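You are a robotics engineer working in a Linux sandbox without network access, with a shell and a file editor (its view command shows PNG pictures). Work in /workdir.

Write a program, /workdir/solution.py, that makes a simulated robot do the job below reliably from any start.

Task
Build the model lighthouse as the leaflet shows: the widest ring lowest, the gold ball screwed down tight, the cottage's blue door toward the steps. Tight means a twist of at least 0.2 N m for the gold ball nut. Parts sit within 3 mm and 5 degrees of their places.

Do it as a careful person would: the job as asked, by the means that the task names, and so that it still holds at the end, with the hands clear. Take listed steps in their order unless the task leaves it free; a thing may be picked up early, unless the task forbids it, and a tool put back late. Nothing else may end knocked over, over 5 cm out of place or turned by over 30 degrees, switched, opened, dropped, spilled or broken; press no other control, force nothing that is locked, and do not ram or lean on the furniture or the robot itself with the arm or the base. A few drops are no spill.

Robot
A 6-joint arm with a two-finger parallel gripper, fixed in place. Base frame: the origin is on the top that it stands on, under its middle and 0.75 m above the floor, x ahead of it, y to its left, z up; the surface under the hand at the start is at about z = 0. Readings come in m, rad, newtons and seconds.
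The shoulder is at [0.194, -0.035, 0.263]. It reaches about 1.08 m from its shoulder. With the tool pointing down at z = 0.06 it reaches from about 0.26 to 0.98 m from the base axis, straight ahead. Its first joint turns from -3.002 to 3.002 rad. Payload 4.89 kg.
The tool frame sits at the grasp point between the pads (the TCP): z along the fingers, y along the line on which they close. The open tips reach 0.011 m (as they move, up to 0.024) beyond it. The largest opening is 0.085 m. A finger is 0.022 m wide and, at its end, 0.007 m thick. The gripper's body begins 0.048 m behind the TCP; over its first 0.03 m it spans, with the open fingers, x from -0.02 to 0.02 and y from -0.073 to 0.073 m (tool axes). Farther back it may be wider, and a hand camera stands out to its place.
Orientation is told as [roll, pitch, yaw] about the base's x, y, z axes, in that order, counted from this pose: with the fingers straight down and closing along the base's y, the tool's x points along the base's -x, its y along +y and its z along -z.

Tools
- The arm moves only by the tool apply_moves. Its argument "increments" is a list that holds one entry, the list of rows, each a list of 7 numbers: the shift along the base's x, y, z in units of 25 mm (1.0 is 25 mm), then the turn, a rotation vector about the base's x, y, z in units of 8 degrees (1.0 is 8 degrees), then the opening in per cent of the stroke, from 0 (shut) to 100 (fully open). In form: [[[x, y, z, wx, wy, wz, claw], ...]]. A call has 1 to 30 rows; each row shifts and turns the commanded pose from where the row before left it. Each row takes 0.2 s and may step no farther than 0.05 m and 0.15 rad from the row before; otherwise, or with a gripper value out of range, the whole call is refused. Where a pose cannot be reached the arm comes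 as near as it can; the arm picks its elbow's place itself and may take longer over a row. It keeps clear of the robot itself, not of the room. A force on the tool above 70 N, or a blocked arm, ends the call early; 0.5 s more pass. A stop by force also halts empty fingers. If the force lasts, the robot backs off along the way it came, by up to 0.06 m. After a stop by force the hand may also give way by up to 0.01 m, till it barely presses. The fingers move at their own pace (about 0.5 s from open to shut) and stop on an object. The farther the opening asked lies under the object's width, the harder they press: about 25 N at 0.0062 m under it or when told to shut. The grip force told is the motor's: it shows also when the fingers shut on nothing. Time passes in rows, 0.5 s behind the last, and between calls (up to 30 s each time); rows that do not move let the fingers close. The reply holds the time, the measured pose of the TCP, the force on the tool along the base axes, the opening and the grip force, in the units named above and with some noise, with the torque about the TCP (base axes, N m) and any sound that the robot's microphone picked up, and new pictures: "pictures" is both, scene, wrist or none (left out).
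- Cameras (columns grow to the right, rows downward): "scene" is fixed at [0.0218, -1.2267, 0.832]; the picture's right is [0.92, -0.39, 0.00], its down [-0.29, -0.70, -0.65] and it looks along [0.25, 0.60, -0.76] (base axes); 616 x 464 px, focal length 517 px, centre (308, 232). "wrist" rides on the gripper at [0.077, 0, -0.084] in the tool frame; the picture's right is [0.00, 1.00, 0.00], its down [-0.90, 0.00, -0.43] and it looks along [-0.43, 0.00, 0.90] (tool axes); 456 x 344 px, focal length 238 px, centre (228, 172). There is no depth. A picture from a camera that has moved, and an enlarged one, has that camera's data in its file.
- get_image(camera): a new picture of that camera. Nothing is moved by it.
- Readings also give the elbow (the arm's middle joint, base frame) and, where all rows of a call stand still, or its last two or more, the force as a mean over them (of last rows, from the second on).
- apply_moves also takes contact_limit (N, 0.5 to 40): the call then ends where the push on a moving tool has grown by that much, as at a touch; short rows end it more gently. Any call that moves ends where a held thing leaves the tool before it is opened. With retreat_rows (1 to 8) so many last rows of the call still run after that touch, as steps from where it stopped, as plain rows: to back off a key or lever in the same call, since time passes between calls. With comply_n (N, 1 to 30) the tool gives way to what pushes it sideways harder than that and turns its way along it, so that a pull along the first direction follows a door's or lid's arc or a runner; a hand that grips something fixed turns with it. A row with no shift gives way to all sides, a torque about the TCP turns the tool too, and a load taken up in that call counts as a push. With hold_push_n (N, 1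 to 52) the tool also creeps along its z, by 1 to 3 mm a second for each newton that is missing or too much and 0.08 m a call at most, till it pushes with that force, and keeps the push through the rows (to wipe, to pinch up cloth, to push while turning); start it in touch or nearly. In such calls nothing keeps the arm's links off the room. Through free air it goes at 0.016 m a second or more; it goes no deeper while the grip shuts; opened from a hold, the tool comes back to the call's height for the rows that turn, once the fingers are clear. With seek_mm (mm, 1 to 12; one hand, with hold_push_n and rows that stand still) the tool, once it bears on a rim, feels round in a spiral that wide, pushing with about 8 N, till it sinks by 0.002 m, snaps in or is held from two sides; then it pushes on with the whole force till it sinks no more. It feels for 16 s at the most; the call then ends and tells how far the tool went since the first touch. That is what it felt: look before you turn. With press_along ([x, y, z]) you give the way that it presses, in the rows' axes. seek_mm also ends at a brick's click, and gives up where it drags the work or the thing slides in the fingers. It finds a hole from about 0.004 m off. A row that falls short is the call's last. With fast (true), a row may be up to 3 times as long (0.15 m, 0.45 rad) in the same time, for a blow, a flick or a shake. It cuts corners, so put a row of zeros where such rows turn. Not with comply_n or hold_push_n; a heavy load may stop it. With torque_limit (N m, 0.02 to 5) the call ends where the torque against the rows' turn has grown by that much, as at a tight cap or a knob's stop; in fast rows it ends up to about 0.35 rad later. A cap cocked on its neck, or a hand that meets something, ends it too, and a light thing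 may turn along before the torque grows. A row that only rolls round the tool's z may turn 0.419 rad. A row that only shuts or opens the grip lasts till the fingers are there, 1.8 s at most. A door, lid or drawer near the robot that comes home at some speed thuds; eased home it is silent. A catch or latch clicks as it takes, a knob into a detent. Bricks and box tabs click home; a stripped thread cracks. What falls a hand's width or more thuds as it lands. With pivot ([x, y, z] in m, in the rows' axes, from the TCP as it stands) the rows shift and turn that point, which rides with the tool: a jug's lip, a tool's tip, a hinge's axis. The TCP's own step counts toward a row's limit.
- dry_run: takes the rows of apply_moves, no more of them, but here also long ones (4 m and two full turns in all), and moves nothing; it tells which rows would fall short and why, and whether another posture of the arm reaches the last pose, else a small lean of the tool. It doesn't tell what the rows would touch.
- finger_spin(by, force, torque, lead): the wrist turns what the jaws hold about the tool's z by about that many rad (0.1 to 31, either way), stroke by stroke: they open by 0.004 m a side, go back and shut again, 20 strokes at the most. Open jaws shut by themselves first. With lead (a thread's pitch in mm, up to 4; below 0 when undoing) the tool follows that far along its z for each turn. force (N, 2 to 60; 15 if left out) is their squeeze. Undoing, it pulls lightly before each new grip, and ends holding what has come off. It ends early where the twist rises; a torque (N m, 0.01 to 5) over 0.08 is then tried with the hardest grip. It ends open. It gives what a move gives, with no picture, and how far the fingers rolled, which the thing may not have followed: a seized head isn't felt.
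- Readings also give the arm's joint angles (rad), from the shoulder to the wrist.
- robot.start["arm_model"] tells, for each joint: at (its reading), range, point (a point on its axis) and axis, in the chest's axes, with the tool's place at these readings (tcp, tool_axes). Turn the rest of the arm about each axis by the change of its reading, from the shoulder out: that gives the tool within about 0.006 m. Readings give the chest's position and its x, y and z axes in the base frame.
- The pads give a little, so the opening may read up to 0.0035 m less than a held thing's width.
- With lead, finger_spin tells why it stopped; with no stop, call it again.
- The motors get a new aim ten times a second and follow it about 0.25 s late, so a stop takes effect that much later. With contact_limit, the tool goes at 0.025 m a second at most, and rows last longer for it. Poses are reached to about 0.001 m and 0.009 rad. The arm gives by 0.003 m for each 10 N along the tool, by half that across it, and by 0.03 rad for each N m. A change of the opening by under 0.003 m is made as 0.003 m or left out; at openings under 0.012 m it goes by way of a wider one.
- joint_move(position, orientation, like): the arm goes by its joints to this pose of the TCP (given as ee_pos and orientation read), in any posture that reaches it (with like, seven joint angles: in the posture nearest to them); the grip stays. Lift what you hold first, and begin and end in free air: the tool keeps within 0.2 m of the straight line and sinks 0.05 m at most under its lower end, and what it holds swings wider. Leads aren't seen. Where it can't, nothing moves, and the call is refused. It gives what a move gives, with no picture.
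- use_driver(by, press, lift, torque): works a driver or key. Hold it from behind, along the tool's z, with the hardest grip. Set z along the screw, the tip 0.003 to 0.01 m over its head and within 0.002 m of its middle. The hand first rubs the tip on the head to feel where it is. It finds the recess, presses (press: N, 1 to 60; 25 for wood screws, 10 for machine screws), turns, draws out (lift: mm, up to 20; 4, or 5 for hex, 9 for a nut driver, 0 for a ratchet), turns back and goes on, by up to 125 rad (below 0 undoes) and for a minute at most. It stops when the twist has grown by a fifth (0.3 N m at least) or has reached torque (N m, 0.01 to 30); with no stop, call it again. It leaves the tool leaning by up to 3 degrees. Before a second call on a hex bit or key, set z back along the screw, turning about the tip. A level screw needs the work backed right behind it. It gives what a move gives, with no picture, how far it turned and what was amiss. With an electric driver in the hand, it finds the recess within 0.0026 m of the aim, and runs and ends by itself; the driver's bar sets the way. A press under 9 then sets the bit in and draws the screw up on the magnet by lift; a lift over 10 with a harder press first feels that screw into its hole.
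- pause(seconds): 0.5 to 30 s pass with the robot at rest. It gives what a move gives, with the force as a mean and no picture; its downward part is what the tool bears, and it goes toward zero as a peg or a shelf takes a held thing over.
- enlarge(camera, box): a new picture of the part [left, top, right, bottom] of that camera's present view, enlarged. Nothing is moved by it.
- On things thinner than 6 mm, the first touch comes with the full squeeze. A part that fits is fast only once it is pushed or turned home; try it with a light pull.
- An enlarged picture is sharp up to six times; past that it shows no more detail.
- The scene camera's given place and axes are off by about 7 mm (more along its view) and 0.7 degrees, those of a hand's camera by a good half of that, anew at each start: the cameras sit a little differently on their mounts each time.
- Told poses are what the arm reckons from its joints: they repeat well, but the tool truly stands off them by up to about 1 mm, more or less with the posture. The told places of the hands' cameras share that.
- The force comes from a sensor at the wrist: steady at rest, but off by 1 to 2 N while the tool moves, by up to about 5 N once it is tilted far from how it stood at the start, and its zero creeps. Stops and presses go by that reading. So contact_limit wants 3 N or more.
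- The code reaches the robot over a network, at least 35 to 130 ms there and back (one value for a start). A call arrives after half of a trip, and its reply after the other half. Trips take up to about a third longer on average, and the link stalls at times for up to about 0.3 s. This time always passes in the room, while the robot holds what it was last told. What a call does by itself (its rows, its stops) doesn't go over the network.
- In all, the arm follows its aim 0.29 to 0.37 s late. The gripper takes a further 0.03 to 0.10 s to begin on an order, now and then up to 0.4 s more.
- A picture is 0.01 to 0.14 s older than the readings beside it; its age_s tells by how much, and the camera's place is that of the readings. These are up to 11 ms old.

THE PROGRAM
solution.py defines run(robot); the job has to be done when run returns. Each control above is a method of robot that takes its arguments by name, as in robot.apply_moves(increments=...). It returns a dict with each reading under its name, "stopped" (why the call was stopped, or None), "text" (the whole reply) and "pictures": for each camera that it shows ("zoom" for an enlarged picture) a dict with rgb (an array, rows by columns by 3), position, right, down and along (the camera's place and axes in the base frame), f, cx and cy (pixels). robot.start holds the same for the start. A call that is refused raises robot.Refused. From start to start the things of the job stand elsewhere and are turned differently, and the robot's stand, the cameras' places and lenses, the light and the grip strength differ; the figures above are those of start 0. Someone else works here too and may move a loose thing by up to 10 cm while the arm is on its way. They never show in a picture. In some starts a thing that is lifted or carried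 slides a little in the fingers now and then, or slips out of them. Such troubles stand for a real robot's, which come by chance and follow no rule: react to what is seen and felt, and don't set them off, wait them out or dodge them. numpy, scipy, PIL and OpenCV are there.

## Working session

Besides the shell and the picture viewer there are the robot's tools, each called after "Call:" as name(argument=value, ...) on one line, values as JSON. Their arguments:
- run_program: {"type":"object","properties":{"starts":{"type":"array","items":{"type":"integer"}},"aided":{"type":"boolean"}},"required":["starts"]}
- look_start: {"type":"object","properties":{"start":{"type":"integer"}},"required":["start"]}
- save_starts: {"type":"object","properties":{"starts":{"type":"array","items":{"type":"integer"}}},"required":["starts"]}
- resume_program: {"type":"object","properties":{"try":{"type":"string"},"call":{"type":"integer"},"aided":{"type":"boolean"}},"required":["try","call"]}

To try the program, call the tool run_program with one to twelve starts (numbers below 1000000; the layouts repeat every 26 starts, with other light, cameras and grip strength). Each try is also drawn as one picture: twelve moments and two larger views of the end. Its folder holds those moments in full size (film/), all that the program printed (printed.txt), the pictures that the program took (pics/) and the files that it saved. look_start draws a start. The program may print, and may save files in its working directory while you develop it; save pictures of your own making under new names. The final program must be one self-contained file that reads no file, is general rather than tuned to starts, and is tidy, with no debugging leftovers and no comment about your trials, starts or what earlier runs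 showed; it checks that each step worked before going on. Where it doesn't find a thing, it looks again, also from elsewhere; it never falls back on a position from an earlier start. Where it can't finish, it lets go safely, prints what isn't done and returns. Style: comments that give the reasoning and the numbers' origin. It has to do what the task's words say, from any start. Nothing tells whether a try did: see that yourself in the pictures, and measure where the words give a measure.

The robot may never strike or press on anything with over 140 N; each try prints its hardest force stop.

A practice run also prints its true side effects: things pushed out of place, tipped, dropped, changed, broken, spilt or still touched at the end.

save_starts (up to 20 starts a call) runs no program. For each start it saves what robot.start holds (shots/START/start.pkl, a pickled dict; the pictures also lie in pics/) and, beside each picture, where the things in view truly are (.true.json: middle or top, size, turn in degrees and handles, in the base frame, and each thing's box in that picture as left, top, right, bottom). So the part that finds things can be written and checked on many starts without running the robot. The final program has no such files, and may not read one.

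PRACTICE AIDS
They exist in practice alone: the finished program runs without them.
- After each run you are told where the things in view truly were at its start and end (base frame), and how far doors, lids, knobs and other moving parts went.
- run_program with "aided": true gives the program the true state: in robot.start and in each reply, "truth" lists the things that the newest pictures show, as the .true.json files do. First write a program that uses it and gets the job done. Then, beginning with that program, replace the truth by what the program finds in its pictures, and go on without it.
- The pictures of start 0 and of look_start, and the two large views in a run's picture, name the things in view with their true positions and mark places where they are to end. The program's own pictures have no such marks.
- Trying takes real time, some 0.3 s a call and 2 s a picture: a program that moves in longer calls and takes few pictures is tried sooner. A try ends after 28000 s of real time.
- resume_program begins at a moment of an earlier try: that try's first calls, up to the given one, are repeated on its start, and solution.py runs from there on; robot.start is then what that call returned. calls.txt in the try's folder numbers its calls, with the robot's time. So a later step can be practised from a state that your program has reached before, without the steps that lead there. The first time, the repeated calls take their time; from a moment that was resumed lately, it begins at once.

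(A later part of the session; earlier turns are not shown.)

Call:
run_program(starts=[64,65,66,67,69,70,71,72,73,74,76,55], aided=true)

```text
start 64: the program ran to its end; ended at 84 s after 60 calls; force stops 0; side effects: none; picture: runs/016_start64/film.png
truly, at the start (base frame, m): grey model rock middle [0.094, -0.641, 0.112], turned 134.0 degrees; widest white tower ring middle [0.32, -0.258, 0.021], turned -91.0 degrees; wide red tower ring middle [0.058, -0.352, 0.018], turned -21.0 degrees; middle white tower ring middle [0.341, -0.356, 0.019], turned -140.0 degrees; narrow red tower ring middle [0.2, -0.292, 0.021], turned 3.0 degrees; narrowest white tower ring middle [0.066, -0.273, 0.02], turned -7.0 degrees; gallery middle [0.164, -0.379, 0.016], turned 145.0 degrees; yellow lens middle [0.358, -0.846, 0.009], turned 94.0 degrees; lantern glass middle [0.131, -0.923, 0.024], turned -6.0 degrees; round red roof middle [0.082, -0.83, 0.019], turned -19.0 degrees; white cottage middle [0.285, -0.863, 0.023], turned 0.0 degrees; cottage roof middle [0.285, -0.952, 0.025], turned 0.0 degrees; gold ball nut middle [0.211, -0.89, 0.02], turned -73.0 degrees; lighthouse ring board middle [0.202, -0.319, 0.004], turned -90.0 degrees; mosquito heater switch middle [0.41, -0.56, 0.025], turned to -7.0 degrees (shut -7.0, open 7.0); mosquito mat heater middle [0.458, -0.57, 0.028], turned -90.0 degrees
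truly, at the end (base frame, m): grey model rock middle [0.094, -0.641, 0.112], turned 134.0 degrees; widest white tower ring middle [0.32, -0.258, 0.021], turned -91.0 degrees; middle white tower ring middle [0.341, -0.356, 0.019], turned -140.0 degrees; narrow red tower ring middle [0.2, -0.292, 0.021], turned 3.0 degrees; gallery middle [0.164, -0.379, 0.016], turned 145.0 degrees; yellow lens middle [0.358, -0.846, 0.009], turned 94.0 degrees; lantern glass middle [0.131, -0.923, 0.024], turned -6.0 degrees; round red roof middle [0.082, -0.83, 0.019], turned -19.0 degrees; white cottage middle [0.285, -0.863, 0.023], turned 0.0 degrees; cottage roof middle [0.285, -0.952, 0.025], turned 0.0 degrees; gold ball nut middle [0.211, -0.89, 0.02], turned -73.0 degrees; lighthouse parts board middle [0.2, -0.91, 0.004], turned -90.0 degrees; lighthouse leaflet middle [0.47, -0.835, 0.133], turned -90.0 degrees; mosquito heater switch middle [0.41, -0.56, 0.025], turned to -7.0 degrees (shut -7.0, open 7.0); mosquito mat heater middle [0.458, -0.57, 0.028], turned -90.0 degrees
truly, parts that move: mosquito heater switch turns from -7 (shut) to 7 (open) degrees: -7 at the start, -7 to -7 on the way, -7 at the end; desk fan speed dial turns from 0 (shut) to 120 (open) degrees: 0 at the start, 0 to 0 on the way, 0 at the end
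END call 60 t 84.1

start 65: the program ran to its end; ended at 66 s after 56 calls; force stops 0; side effects: none; picture: runs/016_start65/film.png
truly, at the start (base frame, m): grey model rock middle [0.583, -0.28, 0.112], turned -147.0 degrees; widest white tower ring middle [0.507, 0.103, 0.021], turned -69.0 degrees; wide red tower ring middle [0.413, -0.122, 0.021], turned -56.0 degrees; middle white tower ring middle [0.557, 0.022, 0.021], turned 163.0 degrees; narrow red tower ring middle [0.452, -0.005, 0.021], turned -65.0 degrees; narrowest white tower ring middle [0.363, -0.049, 0.021], turned -56.0 degrees; gallery middle [0.483, -0.074, 0.016], turned -56.0 degrees; yellow lens middle [0.712, -0.462, 0.02], turned -31.0 degrees; lantern glass middle [0.754, -0.503, 0.024], turned -51.0 degrees; round red roof middle [0.82, -0.403, 0.019], turned -45.0 degrees; white cottage middle [0.877, -0.296, 0.023], turned -167.0 degrees; cottage roof middle [0.945, -0.401, 0.025], turned 45.0 degrees; gold ball nut middle [0.779, -0.556, 0.012], turned 67.0 degrees; lighthouse ring board middle [0.458, -0.038, 0.004], turned -56.0 degrees; mosquito heater switch middle [0.757, -0.035, 0.025], turned to -7.0 degrees (shut -7.0, open 7.0); mosquito mat heater plug middle [0.769, 0.204, 0.15], turned -45.0 degrees
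truly, at the end (base frame, m): grey model rock middle [0.583, -0.28, 0.112], turned -147.0 degrees; middle white tower ring middle [0.557, 0.022, 0.021], turned 163.0 degrees; gallery middle [0.483, -0.074, 0.016], turned -56.0 degrees; lantern glass middle [0.754, -0.503, 0.024], turned -51.0 degrees; round red roof middle [0.82, -0.403, 0.019], turned -45.0 degrees; gold ball nut middle [0.779, -0.556, 0.012], turned 67.0 degrees; lighthouse parts board middle [0.856, -0.431, 0.004], turned -45.0 degrees; lighthouse leaflet middle [0.993, -0.188, 0.133], turned -45.0 degrees
truly, parts that move: mosquito heater switch turns from -7 (shut) to 7 (open) degrees: -7 at the start, -7 to -7 on the way, -7 at the end; desk fan vanes turns from 0 (shut) to 180 (open) degrees: 0 at the start, 0 to 0 on the way, 0 at the end
END call 56 t 66.0

start 66: the program ran to its end; ended at 82 s after 65 calls; force stops 0; side effects: none; picture: runs/016_start66/film.png
truly, at the start (base frame, m): grey model rock middle [0.222, -0.578, 0.112], turned -132.0 degrees; widest white tower ring middle [0.386, -0.217, 0.021], turned -22.0 degrees; wide red tower ring middle [0.196, -0.329, 0.021], turned -93.0 degrees; middle white tower ring middle [0.418, -0.368, 0.019], turned 40.0 degrees; narrow red tower ring middle [0.285, -0.245, 0.021], turned -93.0 degrees; narrowest white tower ring middle [0.2, -0.241, 0.021], turned -93.0 degrees; gallery middle [0.281, -0.333, 0.016], turned -93.0 degrees; yellow lens middle [0.241, -0.773, 0.02], turned -94.0 degrees; lantern glass middle [0.179, -0.846, 0.024], turned 111.0 degrees; round red roof middle [0.295, -0.868, 0.019], turned -88.0 degrees; white cottage middle [0.4, -0.76, 0.021], turned -120.0 degrees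; cottage roof middle [0.385, -0.902, 0.025], turned 0.0 degrees; gold ball nut middle [0.387, -0.831, 0.02], turned -120.0 degrees; lighthouse ring board middle [0.283, -0.289, 0.004], turned -93.0 degrees
truly, at the end (base frame, m): grey model rock middle [0.222, -0.578, 0.112], turned -132.0 degrees; wide red tower ring middle [0.196, -0.329, 0.021], turned -93.0 degrees; middle white tower ring middle [0.418, -0.368, 0.019], turned 40.0 degrees; narrow red tower ring middle [0.285, -0.245, 0.021], turned -93.0 degrees; narrowest white tower ring middle [0.2, -0.241, 0.021], turned -93.0 degrees; gallery middle [0.281, -0.333, 0.016], turned -93.0 degrees; yellow lens middle [0.241, -0.773, 0.02], turned -94.0 degrees; lantern glass middle [0.179, -0.846, 0.024], turned 111.0 degrees; round red roof middle [0.295, -0.868, 0.019], turned -88.0 degrees; white cottage middle [0.4, -0.76, 0.021], turned -120.0 degrees; cottage roof middle [0.385, -0.902, 0.025], turned 0.0 degrees; gold ball nut middle [0.387, -0.831, 0.02], turned -120.0 degrees; lighthouse parts board middle [0.3, -0.86, 0.004], turned -90.0 degrees; lighthouse leaflet middle [0.57, -0.785, 0.133], turned -90.0 degrees; mosquito mat heater middle [0.558, -0.52, 0.028], turned -90.0 degrees
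truly, parts that move: mosquito heater switch turns from -7 (shut) to 7 (open) degrees: -7 at the start, -7 to -7 on the way, -7 at the end
END call 65 t 81.9

start 67: the program ran to its end; ended at 73 s after 61 calls; force stops 0; side effects: none; picture: runs/016_start67/film.png
truly, at the start (base frame, m): grey model rock middle [0.244, -0.642, 0.112], turned -39.0 degrees; widest white tower ring middle [0.401, -0.228, 0.021], turned 133.0 degrees; wide red tower ring middle [0.168, -0.382, 0.021], turned -133.0 degrees; middle white tower ring middle [0.392, -0.414, 0.019], turned -146.0 degrees; narrow red tower ring middle [0.291, -0.276, 0.021], turned -88.0 degrees; narrowest white tower ring middle [0.206, -0.278, 0.021], turned -88.0 degrees; gallery middle [0.294, -0.364, 0.016], turned -88.0 degrees; yellow lens middle [0.321, -0.906, 0.02], turned 155.0 degrees; lantern glass middle [0.228, -0.902, 0.024], turned -10.0 degrees; round red roof middle [0.287, -0.837, 0.019], turned -90.0 degrees; white cottage middle [0.388, -0.818, 0.023], turned 90.0 degrees; cottage roof middle [0.377, -0.924, 0.025], turned 0.0 degrees; gold ball nut middle [0.171, -0.886, 0.02], turned -160.0 degrees
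truly, at the end (base frame, m): grey model rock middle [0.244, -0.642, 0.112], turned -39.0 degrees; middle white tower ring middle [0.392, -0.414, 0.019], turned -146.0 degrees; gallery middle [0.294, -0.364, 0.016], turned -88.0 degrees; lantern glass middle [0.228, -0.902, 0.024], turned -10.0 degrees; round red roof middle [0.287, -0.837, 0.019], turned -90.0 degrees; gold ball nut middle [0.171, -0.886, 0.02], turned -160.0 degrees; lighthouse parts board middle [0.292, -0.882, 0.004], turned -90.0 degrees; lighthouse leaflet middle [0.57, -0.835, 0.133], turned -90.0 degrees
truly, parts that move: mosquito heater switch turns from -7 (shut) to 7 (open) degrees: -7 at the start, -7 to -7 on the way, -7 at the end
END call 61 t 73.4

start 69: the program ran to its end; ended at 75 s after 60 calls; force stops 0; side effects: none; picture: runs/016_start69/film.png
truly, at the start (base frame, m): grey model rock middle [0.184, -0.577, 0.112], turned 54.0 degrees; widest white tower ring middle [0.385, -0.226, 0.021], turned -90.0 degrees; wide red tower ring middle [0.194, -0.352, 0.021], turned 139.0 degrees; middle white tower ring middle [0.425, -0.328, 0.021], turned 166.0 degrees; narrow red tower ring middle [0.277, -0.244, 0.021], turned 177.0 degrees; narrowest white tower ring middle [0.165, -0.274, 0.02], turned -1.0 degrees; gallery middle [0.3, -0.314, 0.016], turned -90.0 degrees; yellow lens middle [0.196, -0.733, 0.009], turned 26.0 degrees; lantern glass middle [0.252, -0.888, 0.024], turned 109.0 degrees; round red roof middle [0.28, -0.805, 0.019], turned -180.0 degrees; white cottage middle [0.396, -0.811, 0.023], turned -2.0 degrees; cottage roof middle [0.393, -0.9, 0.025], turned -2.0 degrees; gold ball nut middle [0.312, -0.899, 0.02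], turned -164.0 degrees
truly, at the end (base frame, m): grey model rock middle [0.184, -0.577, 0.112], turned 54.0 degrees; widest white tower ring middle [0.385, -0.226, 0.021], turned -90.0 degrees; wide red tower ring middle [0.194, -0.352, 0.021], turned 139.0 degrees; middle white tower ring middle [0.425, -0.328, 0.021], turned 166.0 degrees; narrow red tower ring middle [0.277, -0.244, 0.021], turned 177.0 degrees; narrowest white tower ring middle [0.165, -0.274, 0.02], turned -1.0 degrees; gallery middle [0.3, -0.314, 0.016], turned -90.0 degrees; lantern glass middle [0.252, -0.888, 0.024], turned 109.0 degrees; round red roof middle [0.28, -0.805, 0.019], turned -180.0 degrees; white cottage middle [0.396, -0.811, 0.023], turned -2.0 degrees; cottage roof middle [0.393, -0.9, 0.025], turned -2.0 degrees; gold ball nut middle [0.312, -0.899, 0.02], turned -164.0 degrees; lighthouse parts board middle [0.309, -0.854, 0.004], turned -92.0 degrees; lighthouse leaflet middle [0.576, -0.791, 0.133], turned -90.0 degrees
truly, parts that move: mosquito heater switch turns from -7 (shut) to 7 (open) degrees: -7 at the start, -7 to -7 on the way, -7 at the end
END call 60 t 74.6

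start 70: the program ran to its end; ended at 86 s after 60 calls; force stops 0; side effects: none; picture: runs/016_start70/film.png
truly, at the start (base frame, m): grey model rock middle [0.547, -0.271, 0.112], turned -128.0 degrees; widest white tower ring middle [0.44, 0.125, 0.02], turned -127.0 degrees; wide red tower ring middle [0.4, -0.138, 0.021], turned 135.0 degrees; middle white tower ring middle [0.518, 0.069, 0.021], turned 172.0 degrees; narrow red tower ring middle [0.44, -0.011, 0.021], turned 82.0 degrees; narrowest white tower ring middle [0.347, -0.043, 0.021], turned -45.0 degrees; gallery middle [0.548, -0.04, 0.015], turned 165.0 degrees; yellow lens middle [0.728, -0.49, 0.02], turned 167.0 degrees; lantern glass middle [0.799, -0.496, 0.024], turned -111.0 degrees; round red roof middle [0.773, -0.386, 0.019], turned 168.0 degrees; white cottage middle [0.817, -0.325, 0.022], turned 153.0 degrees; cottage roof middle [0.927, -0.387, 0.025], turned 3.0 degrees; gold ball nut middle [0.862, -0.472, 0.02], turned -43.0 degrees; lighthouse ring board middle [0.438, -0.014, 0.004], turned -45.0 degrees; mosquito heater switch middle [0.757, -0.035, 0.025], turned to -7.0 degrees (shut -7.0, open 7.0); mosquito mat heater middle [0.797, -0.009, 0.028], turned -45.0 degrees
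truly, at the end (base frame, m): grey model rock middle [0.547, -0.271, 0.112], turned -128.0 degrees; wide red tower ring middle [0.4, -0.138, 0.021], turned 135.0 degrees; middle white tower ring middle [0.518, 0.069, 0.021], turned 172.0 degrees; gallery middle [0.548, -0.04, 0.015], turned 165.0 degrees; yellow lens middle [0.728, -0.49, 0.02], turned 167.0 degrees; lantern glass middle [0.799, -0.496, 0.024], turned -111.0 degrees; round red roof middle [0.773, -0.386, 0.019], turned 168.0 degrees; white cottage middle [0.817, -0.325, 0.022], turned 153.0 degrees; cottage roof middle [0.927, -0.387, 0.025], turned 3.0 degrees; gold ball nut middle [0.862, -0.472, 0.02], turned -43.0 degrees; lighthouse parts board middle [0.842, -0.436, 0.004], turned -43.0 degrees; lighthouse leaflet middle [0.993, -0.188, 0.133], turned -45.0 degrees; mosquito heater switch middle [0.757, -0.035, 0.025], turned to -7.0 degrees (shut -7.0, open 7.0); mosquito mat heater middle [0.797, -0.009, 0.028], turned -45.0 degrees
truly, parts that move: mosquito heater switch turns from -7 (shut) to 7 (open) degrees: -7 at the start, -7 to -7 on the way, -7 at the end; desk fan vanes turns from 0 (shut) to 180 (open) degrees: 0 at the start, 0 to 0 on the way, 0 at the end
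END call 60 t 86.1

start 71: the program ran to its end; ended at 94 s after 68 calls; force stops 0; side effects: none; picture: runs/016_start71/film.png
truly, at the start (base frame, m): grey model rock middle [0.156, -0.57, 0.112], turned 74.0 degrees; widest white tower ring middle [0.368, -0.175, 0.02], turned 1.0 degrees; wide red tower ring middle [0.153, -0.294, 0.021], turned -102.0 degrees; middle white tower ring middle [0.354, -0.371, 0.019], turned 110.0 degrees; narrow red tower ring middle [0.25, -0.226, 0.021], turned -90.0 degrees; narrowest white tower ring middle [0.314, -0.257, 0.021], turned 84.0 degrees; gallery middle [0.25, -0.314, 0.016], turned -90.0 degrees; yellow lens middle [0.142, -0.843, 0.02], turned 83.0 degrees; lantern glass middle [0.11, -0.793, 0.021], turned -129.0 degrees; round red roof middle [0.229, -0.793, 0.019], turned -52.0 degrees; white cottage middle [0.326, -0.756, 0.021], turned -100.0 degrees; cottage roof middle [0.362, -0.857, 0.025], turned 83.0 degrees; gold ball nut middle [0.301, -0.858, 0.02], turned -3.0 degrees
truly, at the end (base frame, m): grey model rock middle [0.156, -0.57, 0.112], turned 74.0 degrees; middle white tower ring middle [0.354, -0.371, 0.019], turned 110.0 degrees; yellow lens middle [0.142, -0.843, 0.02], turned 83.0 degrees; white cottage middle [0.326, -0.756, 0.021], turned -100.0 degrees; cottage roof middle [0.362, -0.857, 0.025], turned 83.0 degrees; gold ball nut middle [0.301, -0.858, 0.02], turned -3.0 degrees; lighthouse parts board middle [0.25, -0.86, 0.004], turned -90.0 degrees; lighthouse leaflet middle [0.531, -0.79, 0.133], turned -90.0 degrees
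truly, parts that move: mosquito heater switch turns from -7 (shut) to 7 (open) degrees: -7 at the start, -7 to -7 on the way, -7 at the end
END call 68 t 94.3

start 72: the program ran to its end; ended at 61 s after 48 calls; force stops 0; side effects: none; picture: runs/016_start72/film.png
truly, at the start (base frame, m): grey model rock middle [0.576, -0.282, 0.112], turned 1.0 degrees; widest white tower ring middle [0.493, 0.11, 0.021], turned 20.0 degrees; wide red tower ring middle [0.396, -0.145, 0.021], turned 13.0 degrees; middle white tower ring middle [0.591, 0.016, 0.021], turned -135.0 degrees; narrow red tower ring middle [0.426, -0.001, 0.021], turned -45.0 degrees; narrowest white tower ring middle [0.365, -0.061, 0.021], turned -45.0 degrees; gallery middle [0.486, -0.106, 0.016], turned 165.0 degrees; yellow lens middle [0.967, -0.326, 0.009], turned -35.0 degrees; lantern glass middle [0.785, -0.559, 0.021], turned -50.0 degrees; round red roof middle [0.733, -0.455, 0.019], turned 152.0 degrees; white cottage middle [0.895, -0.304, 0.023], turned -13.0 degrees; cottage roof middle [0.94, -0.395, 0.025], turned 46.0 degrees; gold ball nut middle [0.836, -0.339, 0.02], turned -22.0 degrees; desk fan plug middle [0.607, 0.366, 0.15], turned -45.0 degrees; mosquito mat heater plug middle [0.769, 0.204, 0.15], turned -45.0 degrees; desk fan vanes middle [0.307, 0.322, 0.265], turned to 0.0 degrees (shut 0.0, open 180.0)
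truly, at the end (base frame, m): grey model rock middle [0.576, -0.282, 0.112], turned 1.0 degrees; widest white tower ring middle [0.493, 0.11, 0.021], turned 20.0 degrees; wide red tower ring middle [0.396, -0.145, 0.021], turned 13.0 degrees; middle white tower ring middle [0.591, 0.016, 0.021], turned -135.0 degrees; narrow red tower ring middle [0.426, -0.001, 0.021], turned -45.0 degrees; narrowest white tower ring middle [0.365, -0.061, 0.021], turned -45.0 degrees; gallery middle [0.486, -0.106, 0.016], turned 165.0 degrees; yellow lens middle [0.967, -0.326, 0.009], turned -35.0 degrees; lantern glass middle [0.785, -0.559, 0.021], turned -50.0 degrees; round red roof middle [0.733, -0.455, 0.019], turned 152.0 degrees; white cottage middle [0.895, -0.304, 0.023], turned -13.0 degrees; cottage roof middle [0.94, -0.395, 0.025], turned 46.0 degrees; gold ball nut middle [0.836, -0.339, 0.02], turned -22.0 degrees; lighthouse parts board middle [0.851, -0.427, 0.004], turned -44.0 degrees; lighthouse leaflet middle [0.999, -0.185, 0.133], turned -44.0 degrees; mosquito heater switch middle [0.757, -0.035, 0.025], turned to -7.0 degrees (shut -7.0, open 7.0)
truly, parts that move: desk fan vanes turns from 0 (shut) to 180 (open) degrees: 0 at the start, 0 to 0 on the way, 0 at the end; mosquito heater switch turns from -7 (shut) to 7 (open) degrees: -7 at the start, -7 to -7 on the way, -7 at the end
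END call 48 t 61.1

start 73: the program ran to its end; ended at 74 s after 52 calls; force stops 0; side effects: none; picture: runs/016_start73/film.png
truly, at the start (base frame, m): grey model rock middle [0.258, -0.607, 0.112], turned 177.0 degrees; widest white tower ring middle [0.385, -0.276, 0.021], turned -90.0 degrees; wide red tower ring middle [0.192, -0.361, 0.021], turned -144.0 degrees; middle white tower ring middle [0.404, -0.353, 0.021], turned 179.0 degrees; narrow red tower ring middle [0.3, -0.276, 0.021], turned -90.0 degrees; narrowest white tower ring middle [0.215, -0.276, 0.021], turned -90.0 degrees; gallery middle [0.3, -0.364, 0.016], turned -90.0 degrees; yellow lens middle [0.363, -0.886, 0.02], turned 106.0 degrees; lantern glass middle [0.256, -0.951, 0.024], turned 22.0 degrees; round red roof middle [0.273, -0.865, 0.019], turned 106.0 degrees; white cottage middle [0.392, -0.813, 0.022], turned -157.0 degrees; cottage roof middle [0.443, -0.92, 0.021], turned 85.0 degrees; gold ball nut middle [0.174, -0.883, 0.02], turned 128.0 degrees; mosquito mat heater plug middle [0.688, -0.4, 0.15], turned -90.0 degrees; desk fan plug middle [0.688, -0.17, 0.15], turned -90.0 degrees; desk fan vanes middle [0.445, 0.01, 0.265], turned to 0.0 degrees (shut 0.0, open 180.0)
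truly, at the end (base frame, m): grey model rock middle [0.258, -0.607, 0.112], turned 177.0 degrees; middle white tower ring middle [0.404, -0.353, 0.021], turned 179.0 degrees; gallery middle [0.3, -0.364, 0.016], turned -90.0 degrees; lantern glass middle [0.256, -0.951, 0.024], turned 22.0 degrees; round red roof middle [0.273, -0.865, 0.019], turned 106.0 degrees; white cottage middle [0.433, -0.725, 0.015], turned -144.0 degrees; gold ball nut middle [0.174, -0.883, 0.02], turned 128.0 degrees; lighthouse parts board middle [0.3, -0.91, 0.004], turned -90.0 degrees; lighthouse leaflet middle [0.57, -0.835, 0.133], turned -90.0 degrees
truly, parts that move: desk fan vanes turns from 0 (shut) to 180 (open) degrees: 0 at the start, 0 to 0 on the way, 0 at the end; mosquito heater switch turns from -7 (shut) to 7 (open) degrees: -7 at the start, -7 to -7 on the way, -7 at the end
   #34 TRUTH moved white cottage [0.392, -0.813, 0.022] -> [0.433, -0.725, 0.015] yaw -157.0 -144.0 tilt 0
END call 52 t 74.1

start 74: the program ran to its end; ended at 76 s after 52 calls; force stops 0; side effects: none; picture: runs/016_start74/film.png
truly, at the start (base frame, m): grey model rock middle [0.6, -0.326, 0.112], turned -132.0 degrees; widest white tower ring middle [0.482, 0.066, 0.021], turned 135.0 degrees; wide red tower ring middle [0.436, -0.141, 0.021], turned -167.0 degrees; middle white tower ring middle [0.577, -0.004, 0.021], turned -77.0 degrees; narrow red tower ring middle [0.423, -0.009, 0.021], turned -43.0 degrees; narrowest white tower ring middle [0.364, -0.071, 0.021], turned -43.0 degrees; gallery middle [0.487, -0.07, 0.016], turned -43.0 degrees; yellow lens middle [0.692, -0.442, 0.009], turned -138.0 degrees; lantern glass middle [0.841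, -0.402, 0.024], turned 128.0 degrees; round red roof middle [0.787, -0.47, 0.019], turned 52.0 degrees; white cottage middle [0.873, -0.275, 0.02], turned -32.0 degrees; cottage roof middle [0.952, -0.378, 0.025], turned -175.0 degrees; gold ball nut middle [0.851, -0.5, 0.02], turned -41.0 degrees; lighthouse ring board middle [0.455, -0.04, 0.004], turned -43.0 degrees
truly, at the end (base frame, m): grey model rock middle [0.6, -0.326, 0.112], turned -132.0 degrees; widest white tower ring middle [0.482, 0.066, 0.021], turned 135.0 degrees; wide red tower ring middle [0.436, -0.141, 0.021], turned -167.0 degrees; middle white tower ring middle [0.577, -0.004, 0.021], turned -77.0 degrees; narrowest white tower ring middle [0.364, -0.071, 0.021], turned -43.0 degrees; yellow lens middle [0.692, -0.442, 0.009], turned -138.0 degrees; lantern glass middle [0.841, -0.402, 0.024], turned 128.0 degrees; round red roof middle [0.787, -0.47, 0.019], turned 52.0 degrees; white cottage middle [0.873, -0.275, 0.02], turned -32.0 degrees; cottage roof middle [0.952, -0.378, 0.025], turned -175.0 degrees; gold ball nut middle [0.851, -0.5, 0.02], turned -41.0 degrees; lighthouse parts board middle [0.856, -0.431, 0.004], turned -45.0 degrees; lighthouse leaflet middle [0.993, -0.188, 0.133], turned -45.0 degrees
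truly, parts that move: mosquito heater switch turns from -7 (shut) to 7 (open) degrees: -7 at the start, -7 to -7 on the way, -7 at the end
END call 52 t 75.5

start 76: the program ran to its end; ended at 68 s after 56 calls; force stops 0; side effects: none; picture: runs/016_start76/film.png
truly, at the start (base frame, m): grey model rock middle [0.565, -0.266, 0.112], turned 100.0 degrees; widest white tower ring middle [0.481, 0.06, 0.021], turned -49.0 degrees; wide red tower ring middle [0.397, -0.126, 0.021], turned 176.0 degrees; middle white tower ring middle [0.572, -0.009, 0.021], turned -45.0 degrees; narrow red tower ring middle [0.417, 0.004, 0.021], turned -49.0 degrees; narrowest white tower ring middle [0.353, -0.051, 0.021], turned -49.0 degrees; gallery middle [0.484, -0.075, 0.016], turned -56.0 degrees; yellow lens middle [0.743, -0.481, 0.02], turned -12.0 degrees; lantern glass middle [0.766, -0.533, 0.021], turned 42.0 degrees; round red roof middle [0.822, -0.404, 0.019], turned -9.0 degrees; white cottage middle [0.862, -0.289, 0.023], turned 9.0 degrees; cottage roof middle [0.938, -0.382, 0.025], turned 49.0 degrees; gold ball nut middle [0.941, -0.288, 0.013], turned 175.0 degrees; mosquito mat heater plug middle [0.769, 0.204, 0.15], turned -45.0 degrees; lighthouse ring board middle [0.446, -0.029, 0.004], turned -49.0 degrees; mosquito mat heater cord middle [0.775, 0.138, 0.027]
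truly, at the end (base frame, m): grey model rock middle [0.565, -0.266, 0.112], turned 100.0 degrees; widest white tower ring middle [0.481, 0.06, 0.021], turned -49.0 degrees; wide red tower ring middle [0.397, -0.126, 0.021], turned 176.0 degrees; middle white tower ring middle [0.572, -0.009, 0.021], turned -45.0 degrees; narrowest white tower ring middle [0.353, -0.051, 0.021], turned -49.0 degrees; yellow lens middle [0.743, -0.481, 0.02], turned -12.0 degrees; lantern glass middle [0.766, -0.533, 0.021], turned 42.0 degrees; round red roof middle [0.822, -0.404, 0.019], turned -9.0 degrees; white cottage middle [0.862, -0.289, 0.023], turned 9.0 degrees; cottage roof middle [0.938, -0.382, 0.025], turned 49.0 degrees; gold ball nut middle [0.941, -0.288, 0.013], turned 175.0 degrees; lighthouse parts board middle [0.85, -0.418, 0.004], turned -41.0 degrees; lighthouse leaflet middle [0.993, -0.188, 0.133], turned -45.0 degrees; mosquito heater switch middle [0.757, -0.035, 0.025], turned to -7.0 degrees (shut -7.0, open 7.0); mosquito mat heater middle [0.797, -0.009, 0.028], turned -45.0 degrees
truly, parts that move: mosquito heater switch turns from -7 (shut) to 7 (open) degrees: -7 at the start, -7 to -7 on the way, -7 at the end
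END call 56 t 68.3

start 55: the program ran to its end; ended at 68 s after 52 calls; force stops 0; side effects: none; picture: runs/016_start55/film.png
truly, at the start (base frame, m): grey model rock middle [0.185, -0.619, 0.112], turned -98.0 degrees; widest white tower ring middle [0.391, -0.222, 0.019], turned 72.0 degrees; wide red tower ring middle [0.173, -0.325, 0.021], turned 94.0 degrees; middle white tower ring middle [0.343, -0.351, 0.021], turned -97.0 degrees; narrow red tower ring middle [0.241, -0.235, 0.021], turned 113.0 degrees; narrowest white tower ring middle [0.146, -0.232, 0.021], turned 69.0 degrees; gallery middle [0.248, -0.311, 0.016], turned -93.0 degrees; yellow lens middle [0.15, -0.75, 0.009], turned 180.0 degrees; lantern glass middle [0.144, -0.825, 0.024], turned 159.0 degrees; round red roof middle [0.221, -0.835, 0.019], turned 165.0 degrees; white cottage middle [0.35, -0.787, 0.023], turned -138.0 degrees; cottage roof middle [0.335, -0.902, 0.025], turned 0.0 degrees; gold ball nut middle [0.269, -0.909, 0.02], turned -143.0 degrees; lighthouse ring board middle [0.25, -0.267, 0.004], turned -93.0 degrees; mosquito heater switch middle [0.46, -0.51, 0.025], turned to -7.0 degrees (shut -7.0, open 7.0); mosquito mat heater middle [0.508, -0.52, 0.028], turned -90.0 degrees
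truly, at the end (base frame, m): grey model rock middle [0.185, -0.619, 0.112], turned -98.0 degrees; widest white tower ring middle [0.391, -0.222, 0.019], turned 72.0 degrees; lantern glass middle [0.144, -0.825, 0.024], turned 159.0 degrees; round red roof middle [0.221, -0.835, 0.019], turned 165.0 degrees; white cottage middle [0.35, -0.787, 0.023], turned -138.0 degrees; cottage roof middle [0.335, -0.902, 0.025], turned 0.0 degrees; gold ball nut middle [0.269, -0.909, 0.02], turned -143.0 degrees; lighthouse parts board middle [0.25, -0.86, 0.004], turned -90.0 degrees; lighthouse leaflet middle [0.52, -0.785, 0.133], turned -90.0 degrees
truly, parts that move: mosquito heater switch turns from -7 (shut) to 7 (open) degrees: -7 at the start, -7 to -7 on the way, -7 at the end; desk fan vanes turns from 0 (shut) to 180 (open) degrees: 0 at the start, 0 to 0 on the way, 0 at the end
   #14 TRUTH moved lighthouse leaflet [ 0.52  -0.785  0.028] -> [0.52, -0.785, 0.133] yaw -90.0 -90.0 tilt 0
END call 52 t 68.4
```

```bash
cd /workdir && ls && wc -l src/*.py && cat mk.sh && cat src/a_geom.py src/b_shape.py
```

```text
load.py
lv.py
m1.py
m2.py
m3.py
m4.py
m5.py
m6.py
m7.py
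m8.py
meas.py
mk.sh
mont.py
old
pics
runs
shots
solution.py
src
start0
t1.py
t2.py
t3.py
t4.py
tab.py
ut.py
v
   93 src/a_geom.py
  212 src/b_shape.py
  222 src/c_models.py
  186 src/d_view.py
  124 src/e_arm.py
  148 src/f_world.py
   93 src/g_plan.py
  142 src/h_search.py
  100 src/i_eyes.py
  325 src/k_job.py
   44 src/y_dev.py
   36 src/z_aid.py
   25 src/z_exp.py
   41 src/z_t.py
 1791 total
#!/bin/bash
cd /workdir; cat src/[a-w]_*.py $(for f in "$@"; do echo src/$f.py; done) > solution.py; python3 -c "import solution" && wc -l solution.py
import functools
import itertools

import cv2
import numpy as np
from scipy.spatial import ConvexHull
from scipy.spatial.transform import Rotation

MM = 1e-3
DEG = np.pi / 180
EX, EY, UP = np.eye(3)


# ----------------------------------------------------------------------------
# Poses (4 x 4 matrices)
# ----------------------------------------------------------------------------

def unit(v):
    v = np.asarray(v, float)
    return v / np.maximum(np.linalg.norm(v, axis=-1, keepdims=True), 1e-12)


def turn(rotvec):
    return Rotation.from_rotvec(rotvec).as_matrix()


def rotvec_of(rot):
    return Rotation.from_matrix(rot).as_rotvec()


def pose(rot=None, at=(0, 0, 0)):
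    out = np.eye(4)
    if rot is not None:
        out[:3, :3] = rot
    out[:3, 3] = at
    return out


def inverse(p):
    return pose(p[:3, :3].T, -p[:3, :3].T @ p[:3, 3])


def apply(p, points):
    return np.asarray(points, float) @ p[:3, :3].T + p[:3, 3]


def shifted(p, by):
    return pose(p[:3, :3], p[:3, 3] + by)


def nudged(p, step):
    """The pose shifted by step[:3] and turned by step[3:] about its own origin."""
    return pose(turn(step[3:]) @ p[:3, :3], p[:3, 3] + step[:3])


def step_between(a, b):
    return np.r_[b[:3, 3] - a[:3, 3], rotvec_of(b[:3, :3] @ a[:3, :3].T)]


def swing(a, b):
    """The smallest rotation that takes direction a to direction b."""
    axis = np.cross(a, b)
    if np.linalg.norm(axis) < 1e-9:
        axis = np.cross(a, EX if abs(a[0]) < 0.9 else EY)
    return turn(unit(axis) * angle(a, b))


def angle(a, b):
    return float(np.arccos(np.clip(unit(a) @ unit(b), -1, 1)))


def heading(v):
    return float(np.arctan2(v[1], v[0]))


def level(azimuth):
    return np.array([np.cos(azimuth), np.sin(azimuth), 0.0])


def wrap(a):
    return (a + np.pi) % (2 * np.pi) - np.pi


def gap(a, b):
    """Distance and angle between two poses."""
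    return np.linalg.norm(step_between(a, b).reshape(2, 3), axis=1)


def line_points(a, b, step):
    """Points along a line, evenly spread, none at its ends."""
    a, b = np.asarray(a, float), np.asarray(b, float)
    n = max(1, int(round(np.linalg.norm(b - a) / step)))
    return a + (np.arange(n)[:, None] + 0.5) / n * (b - a)


# ----------------------------------------------------------------------------
# Shapes. Each can tell which points lie inside it, which edges a camera would
# see on it, and gives points on its skin for clearance checks.
# ----------------------------------------------------------------------------

class Lathe:
    """A solid of revolution about z. The profile is (radius, height) in mm,
    anticlockwise. Corners blunter than `crease` show only as an outline.
    Without `floor` its lower end is a mere cut, with no edge."""

    def __init__(self, profile, crease=28 * DEG, step=2.0 * MM, opaque=True, floor=True):
        self.profile = np.array(profile, float) * MM
        self.step, self.opaque, self.floor = step, opaque, floor
        ahead = np.roll(self.profile, -1, 0) - self.profile
        self.normal = unit(np.c_[ahead[:, 1], -ahead[:, 0]])
        before = np.roll(self.normal, 1, 0)
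        self.sharp = (self.normal * before).sum(1) < np.cos(crease)
        self.low = self.profile.min(0) * [0, 1] - [0, MM]
        self.cell = 0.1 * MM
        size = np.ceil((self.profile.max(0) + MM - self.low) / self.cell).astype(int)
        self.solid = np.zeros(size[::-1], np.uint8)
        cv2.fillPoly(self.solid, [np.round((self.profile - self.low) / self.cell).astype(np.int32)], 1)
        # Shrunk a little, so that an edge does not hide itself.
        self.solid = cv2.erode(self.solid, np.ones((5, 5), np.uint8))

    def inside(self, points):
        if not self.opaque:
            return np.zeros(points.shape[:-1], bool)
        col = np.minimum(np.hypot(points[..., 0], points[..., 1]) / self.cell, self.solid.shape[1] - 1)
        row = np.clip((points[..., 2] - self.low[1]) / self.cell, 0, self.solid.shape[0] - 1)
        return self.solid[row.astype(int), col.astype(int)] > 0

    def edges(self, eye):
        points, tangents = [], []
        rho, toward = max(np.hypot(eye[0], eye[1]), 1e-9), heading(eye)
        for k, (r, z) in enumerate(self.profile):
            if r > 0 and (self.floor or z > self.profile[0, 1]):
                count = max(20, int(2 * np.pi * r / self.step))
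                phi = (np.arange(count) + 0.5) * 2 * np.pi / count
                facing = [n[0] * (rho * np.cos(phi - toward) - r) + n[1] * (eye[2] - z) > 0
                          for n in (self.normal[k - 1], self.normal[k])]
                if self.sharp[k]:
                    phi = phi[facing[0] | facing[1] | (not self.opaque)]
                else:
                    phi = phi[facing[0] != facing[1]]
                points.append(np.c_[r * np.cos(phi), r * np.sin(phi), np.full(len(phi), z)])
                tangents.append(np.c_[-np.sin(phi), np.cos(phi), np.zeros(len(phi))])
            # The two lines at which the view grazes the cone up to the next corner.
            nr, nz = self.normal[k]
            if nr > 0.05:
                graze = (r - nz * (eye[2] - z) / nr) / rho
                if abs(graze) < 1:
                    r1, z1 = self.profile[(k + 1) % len(self.profile)]
                    for side in (-1, 1):
                        out = level(toward + side * np.arccos(graze))
                        a, b = r * out + z * UP, r1 * out + z1 * UP
                        points.append(line_points(a, b, self.step))
                        tangents.append(np.tile(unit(b - a), (len(points[-1]), 1)))
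        return np.vstack(points), np.vstack(tangents)

    def skin(self, step):
        out = []
        for a, b in zip(self.profile, np.roll(self.profile, -1, 0)):
            for r, z in np.vstack([a, line_points(a, b, step)[:int(np.linalg.norm(b - a) > step) * 99]]):
                phi = np.linspace(0, 2 * np.pi, max(1, int(2 * np.pi * r / step)), endpoint=False)
                out.append(np.c_[r * np.cos(phi), r * np.sin(phi), np.full(len(phi), z)])
        return np.vstack(out)


class Block:
    """A convex solid given by its corners (mm). `shown` picks the edges to look for."""

    def __init__(self, corners, step=2.0 * MM, shown=None):
        self.corners = np.array(corners, float) * MM
        hull = ConvexHull(self.corners)
        self.faces = hull.simplices
        self.planes = np.unique(np.round(hull.equations, 6), axis=0)
        points, tangents, sides = [np.zeros((0, 3))], [np.zeros((0, 3))], [np.zeros((0, 2, 4))]
        for i, j in itertools.combinations(range(len(self.faces)), 2):
            shared = np.intersect1d(self.faces[i], self.faces[j])
            if len(shared) == 2 and hull.equations[i, :3] @ hull.equations[j, :3] < 0.97:
                a, b = self.corners[shared]
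                if shown is None or shown(a / MM, b / MM):
                    points.append(line_points(a, b, step))
                    tangents.append(np.tile(unit(b - a), (len(points[-1]), 1)))
                    sides.append(np.tile(hull.equations[[i, j]], (len(points[-1]), 1, 1)))
        self.points, self.tangents, self.sides = map(np.concatenate, (points, tangents, sides))

    def inside(self, points):
        return (points @ self.planes[:, :3].T + self.planes[:, 3] < -0.2 * MM).all(-1)

    def edges(self, eye):
        seen = (self.sides @ np.append(eye, 1) > 0).any(1)
        return self.points[seen], self.tangents[seen]

    def hull(self):
        return Hull.around(self.corners, self.planes[:, :3])

    def skin(self, step):
        out = [self.corners]
        for a, b, c in self.corners[self.faces]:
            n = int(max(np.linalg.norm(b - a), np.linalg.norm(c - a), np.linalg.norm(c - b)) / step) + 1
            i, j = np.nonzero(np.add.outer(np.arange(n + 1), np.arange(n + 1)) <= n)
            out.append(a + np.outer(i / n, b - a) + np.outer(j / n, c - a))
        return np.vstack(out)


class Lines:
    """Edges without a body (mm). With `facing` they show from that side only."""

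    def __init__(self, lines, step=2.0 * MM, facing=None):
        lines = np.array(lines, float) * MM
        runs = [line_points(a, b, step) for a, b in lines]
        self.points = np.vstack(runs)
        self.tangents = np.vstack([np.tile(unit(b - a), (len(run), 1)) for (a, b), run in zip(lines, runs)])
        self.facing = facing

    def inside(self, points):
        return np.zeros(points.shape[:-1], bool)

    def edges(self, eye):
        if self.facing is None:
            return self.points, self.tangents
        seen = unit(eye - self.points) @ self.facing > 0.15
        return self.points[seen], self.tangents[seen]

    def skin(self, step):
        return np.zeros((0, 3))


class Shape:
    """Several solids as one thing."""

    def __init__(self, *solids, grain=3 * MM):
        self.solids = solids
        self.round = all(isinstance(solid, Lathe) for solid in solids)
        points = np.vstack([s.skin(grain) for s in solids])
        self.skin = points[np.unique(np.round(points / grain * 1.3), axis=0, return_index=True)[1]]
        self.outer = points[ConvexHull(points).vertices]
        self.hull = Hull.around(self.outer)
        self.middle = (points.min(0) + points.max(0)) / 2
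        self.radius = float(np.linalg.norm(points - self.middle, axis=1).max())

    def hides(self, points, eye, steps=44):
        """Which of the points this thing hides from the eye (all in its own frame)."""
        ray = unit(eye - points)
        offset = points - self.middle
        mid = -(offset * ray).sum(1)
        half = np.sqrt(np.maximum(mid ** 2 - (offset ** 2).sum(1) + self.radius ** 2, 0))
        near = np.maximum(mid - half, 0)
        far = np.minimum(mid + half, np.linalg.norm(eye - points, axis=1))
        hidden = far > near
        if hidden.any():
            # Steps are short near the point, where thin walls matter most.
            share = np.linspace(0.04, 1, steps) ** 1.5
            along = near[hidden, None] + (far - near)[hidden, None] * share
            probes = points[hidden, None] + along[..., None] * ray[hidden, None]
            hidden[hidden] = np.any([s.inside(probes).any(1) for s in self.solids], axis=0)
        return hidden

    def edges(self, eye, most=None):
        points, tangents = map(np.vstack, zip(*[s.edges(eye) for s in self.solids]))
        if most and len(points) > most:
            some = np.linspace(0, len(points) - 1, most).astype(int)
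            points, tangents = points[some], tangents[some]
        seen = ~self.hides(points, eye)
        return points[seen], tangents[seen]


class Hull:
    """A convex stand-in for a thing, for clearances and for what it hides."""

    # 16 directions round the axis at three heights, and the poles: within 2 % on a cylinder.
    SIDES = np.array([np.cos(e) * level(a) + np.sin(e) * UP for a in np.arange(16) * np.pi / 8
                      for e in (-np.pi / 4, 0, np.pi / 4)] + [UP, -UP])

    def __init__(self, normals, limits, middle, radius):
        self.normals, self.limits, self.middle, self.radius = normals, limits, middle, radius

    @classmethod
    def around(cls, points, sides=SIDES):
        middle = (points.min(0) + points.max(0)) / 2
        return cls(sides, (points @ sides.T).max(0), middle, np.linalg.norm(points - middle, axis=1).max())

    def at(self, where):
        normals = self.normals @ where[:3, :3].T
        return Hull(normals, self.limits + normals @ where[:3, 3], apply(where, self.middle), self.radius)

    def grown(self, by):
        return Hull(self.normals, self.limits + by, self.middle, self.radius + by)

    def distance(self, points):
        return (points @ self.normals.T - self.limits).max(-1)

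    def cuts(self, points, eye):
        """Which sight lines from these points to the eye pass through it."""
        room = self.limits - points @ self.normals.T
        rate = (eye - points) @ self.normals.T
        share = room / np.where(np.abs(rate) < 1e-12, 1e-12, rate)
        enters = np.where(rate < 0, share, 0).max(1)
        leaves = np.where(rate >= 0, share, 1).min(1)
        return np.maximum(enters, 0) < np.minimum(leaves, 1)


def box(x, y, z):
    return list(itertools.product(x, y, z))


def loop(points):
    return [(a, b) for a, b in zip(points, list(points[1:]) + [points[0]])]
```

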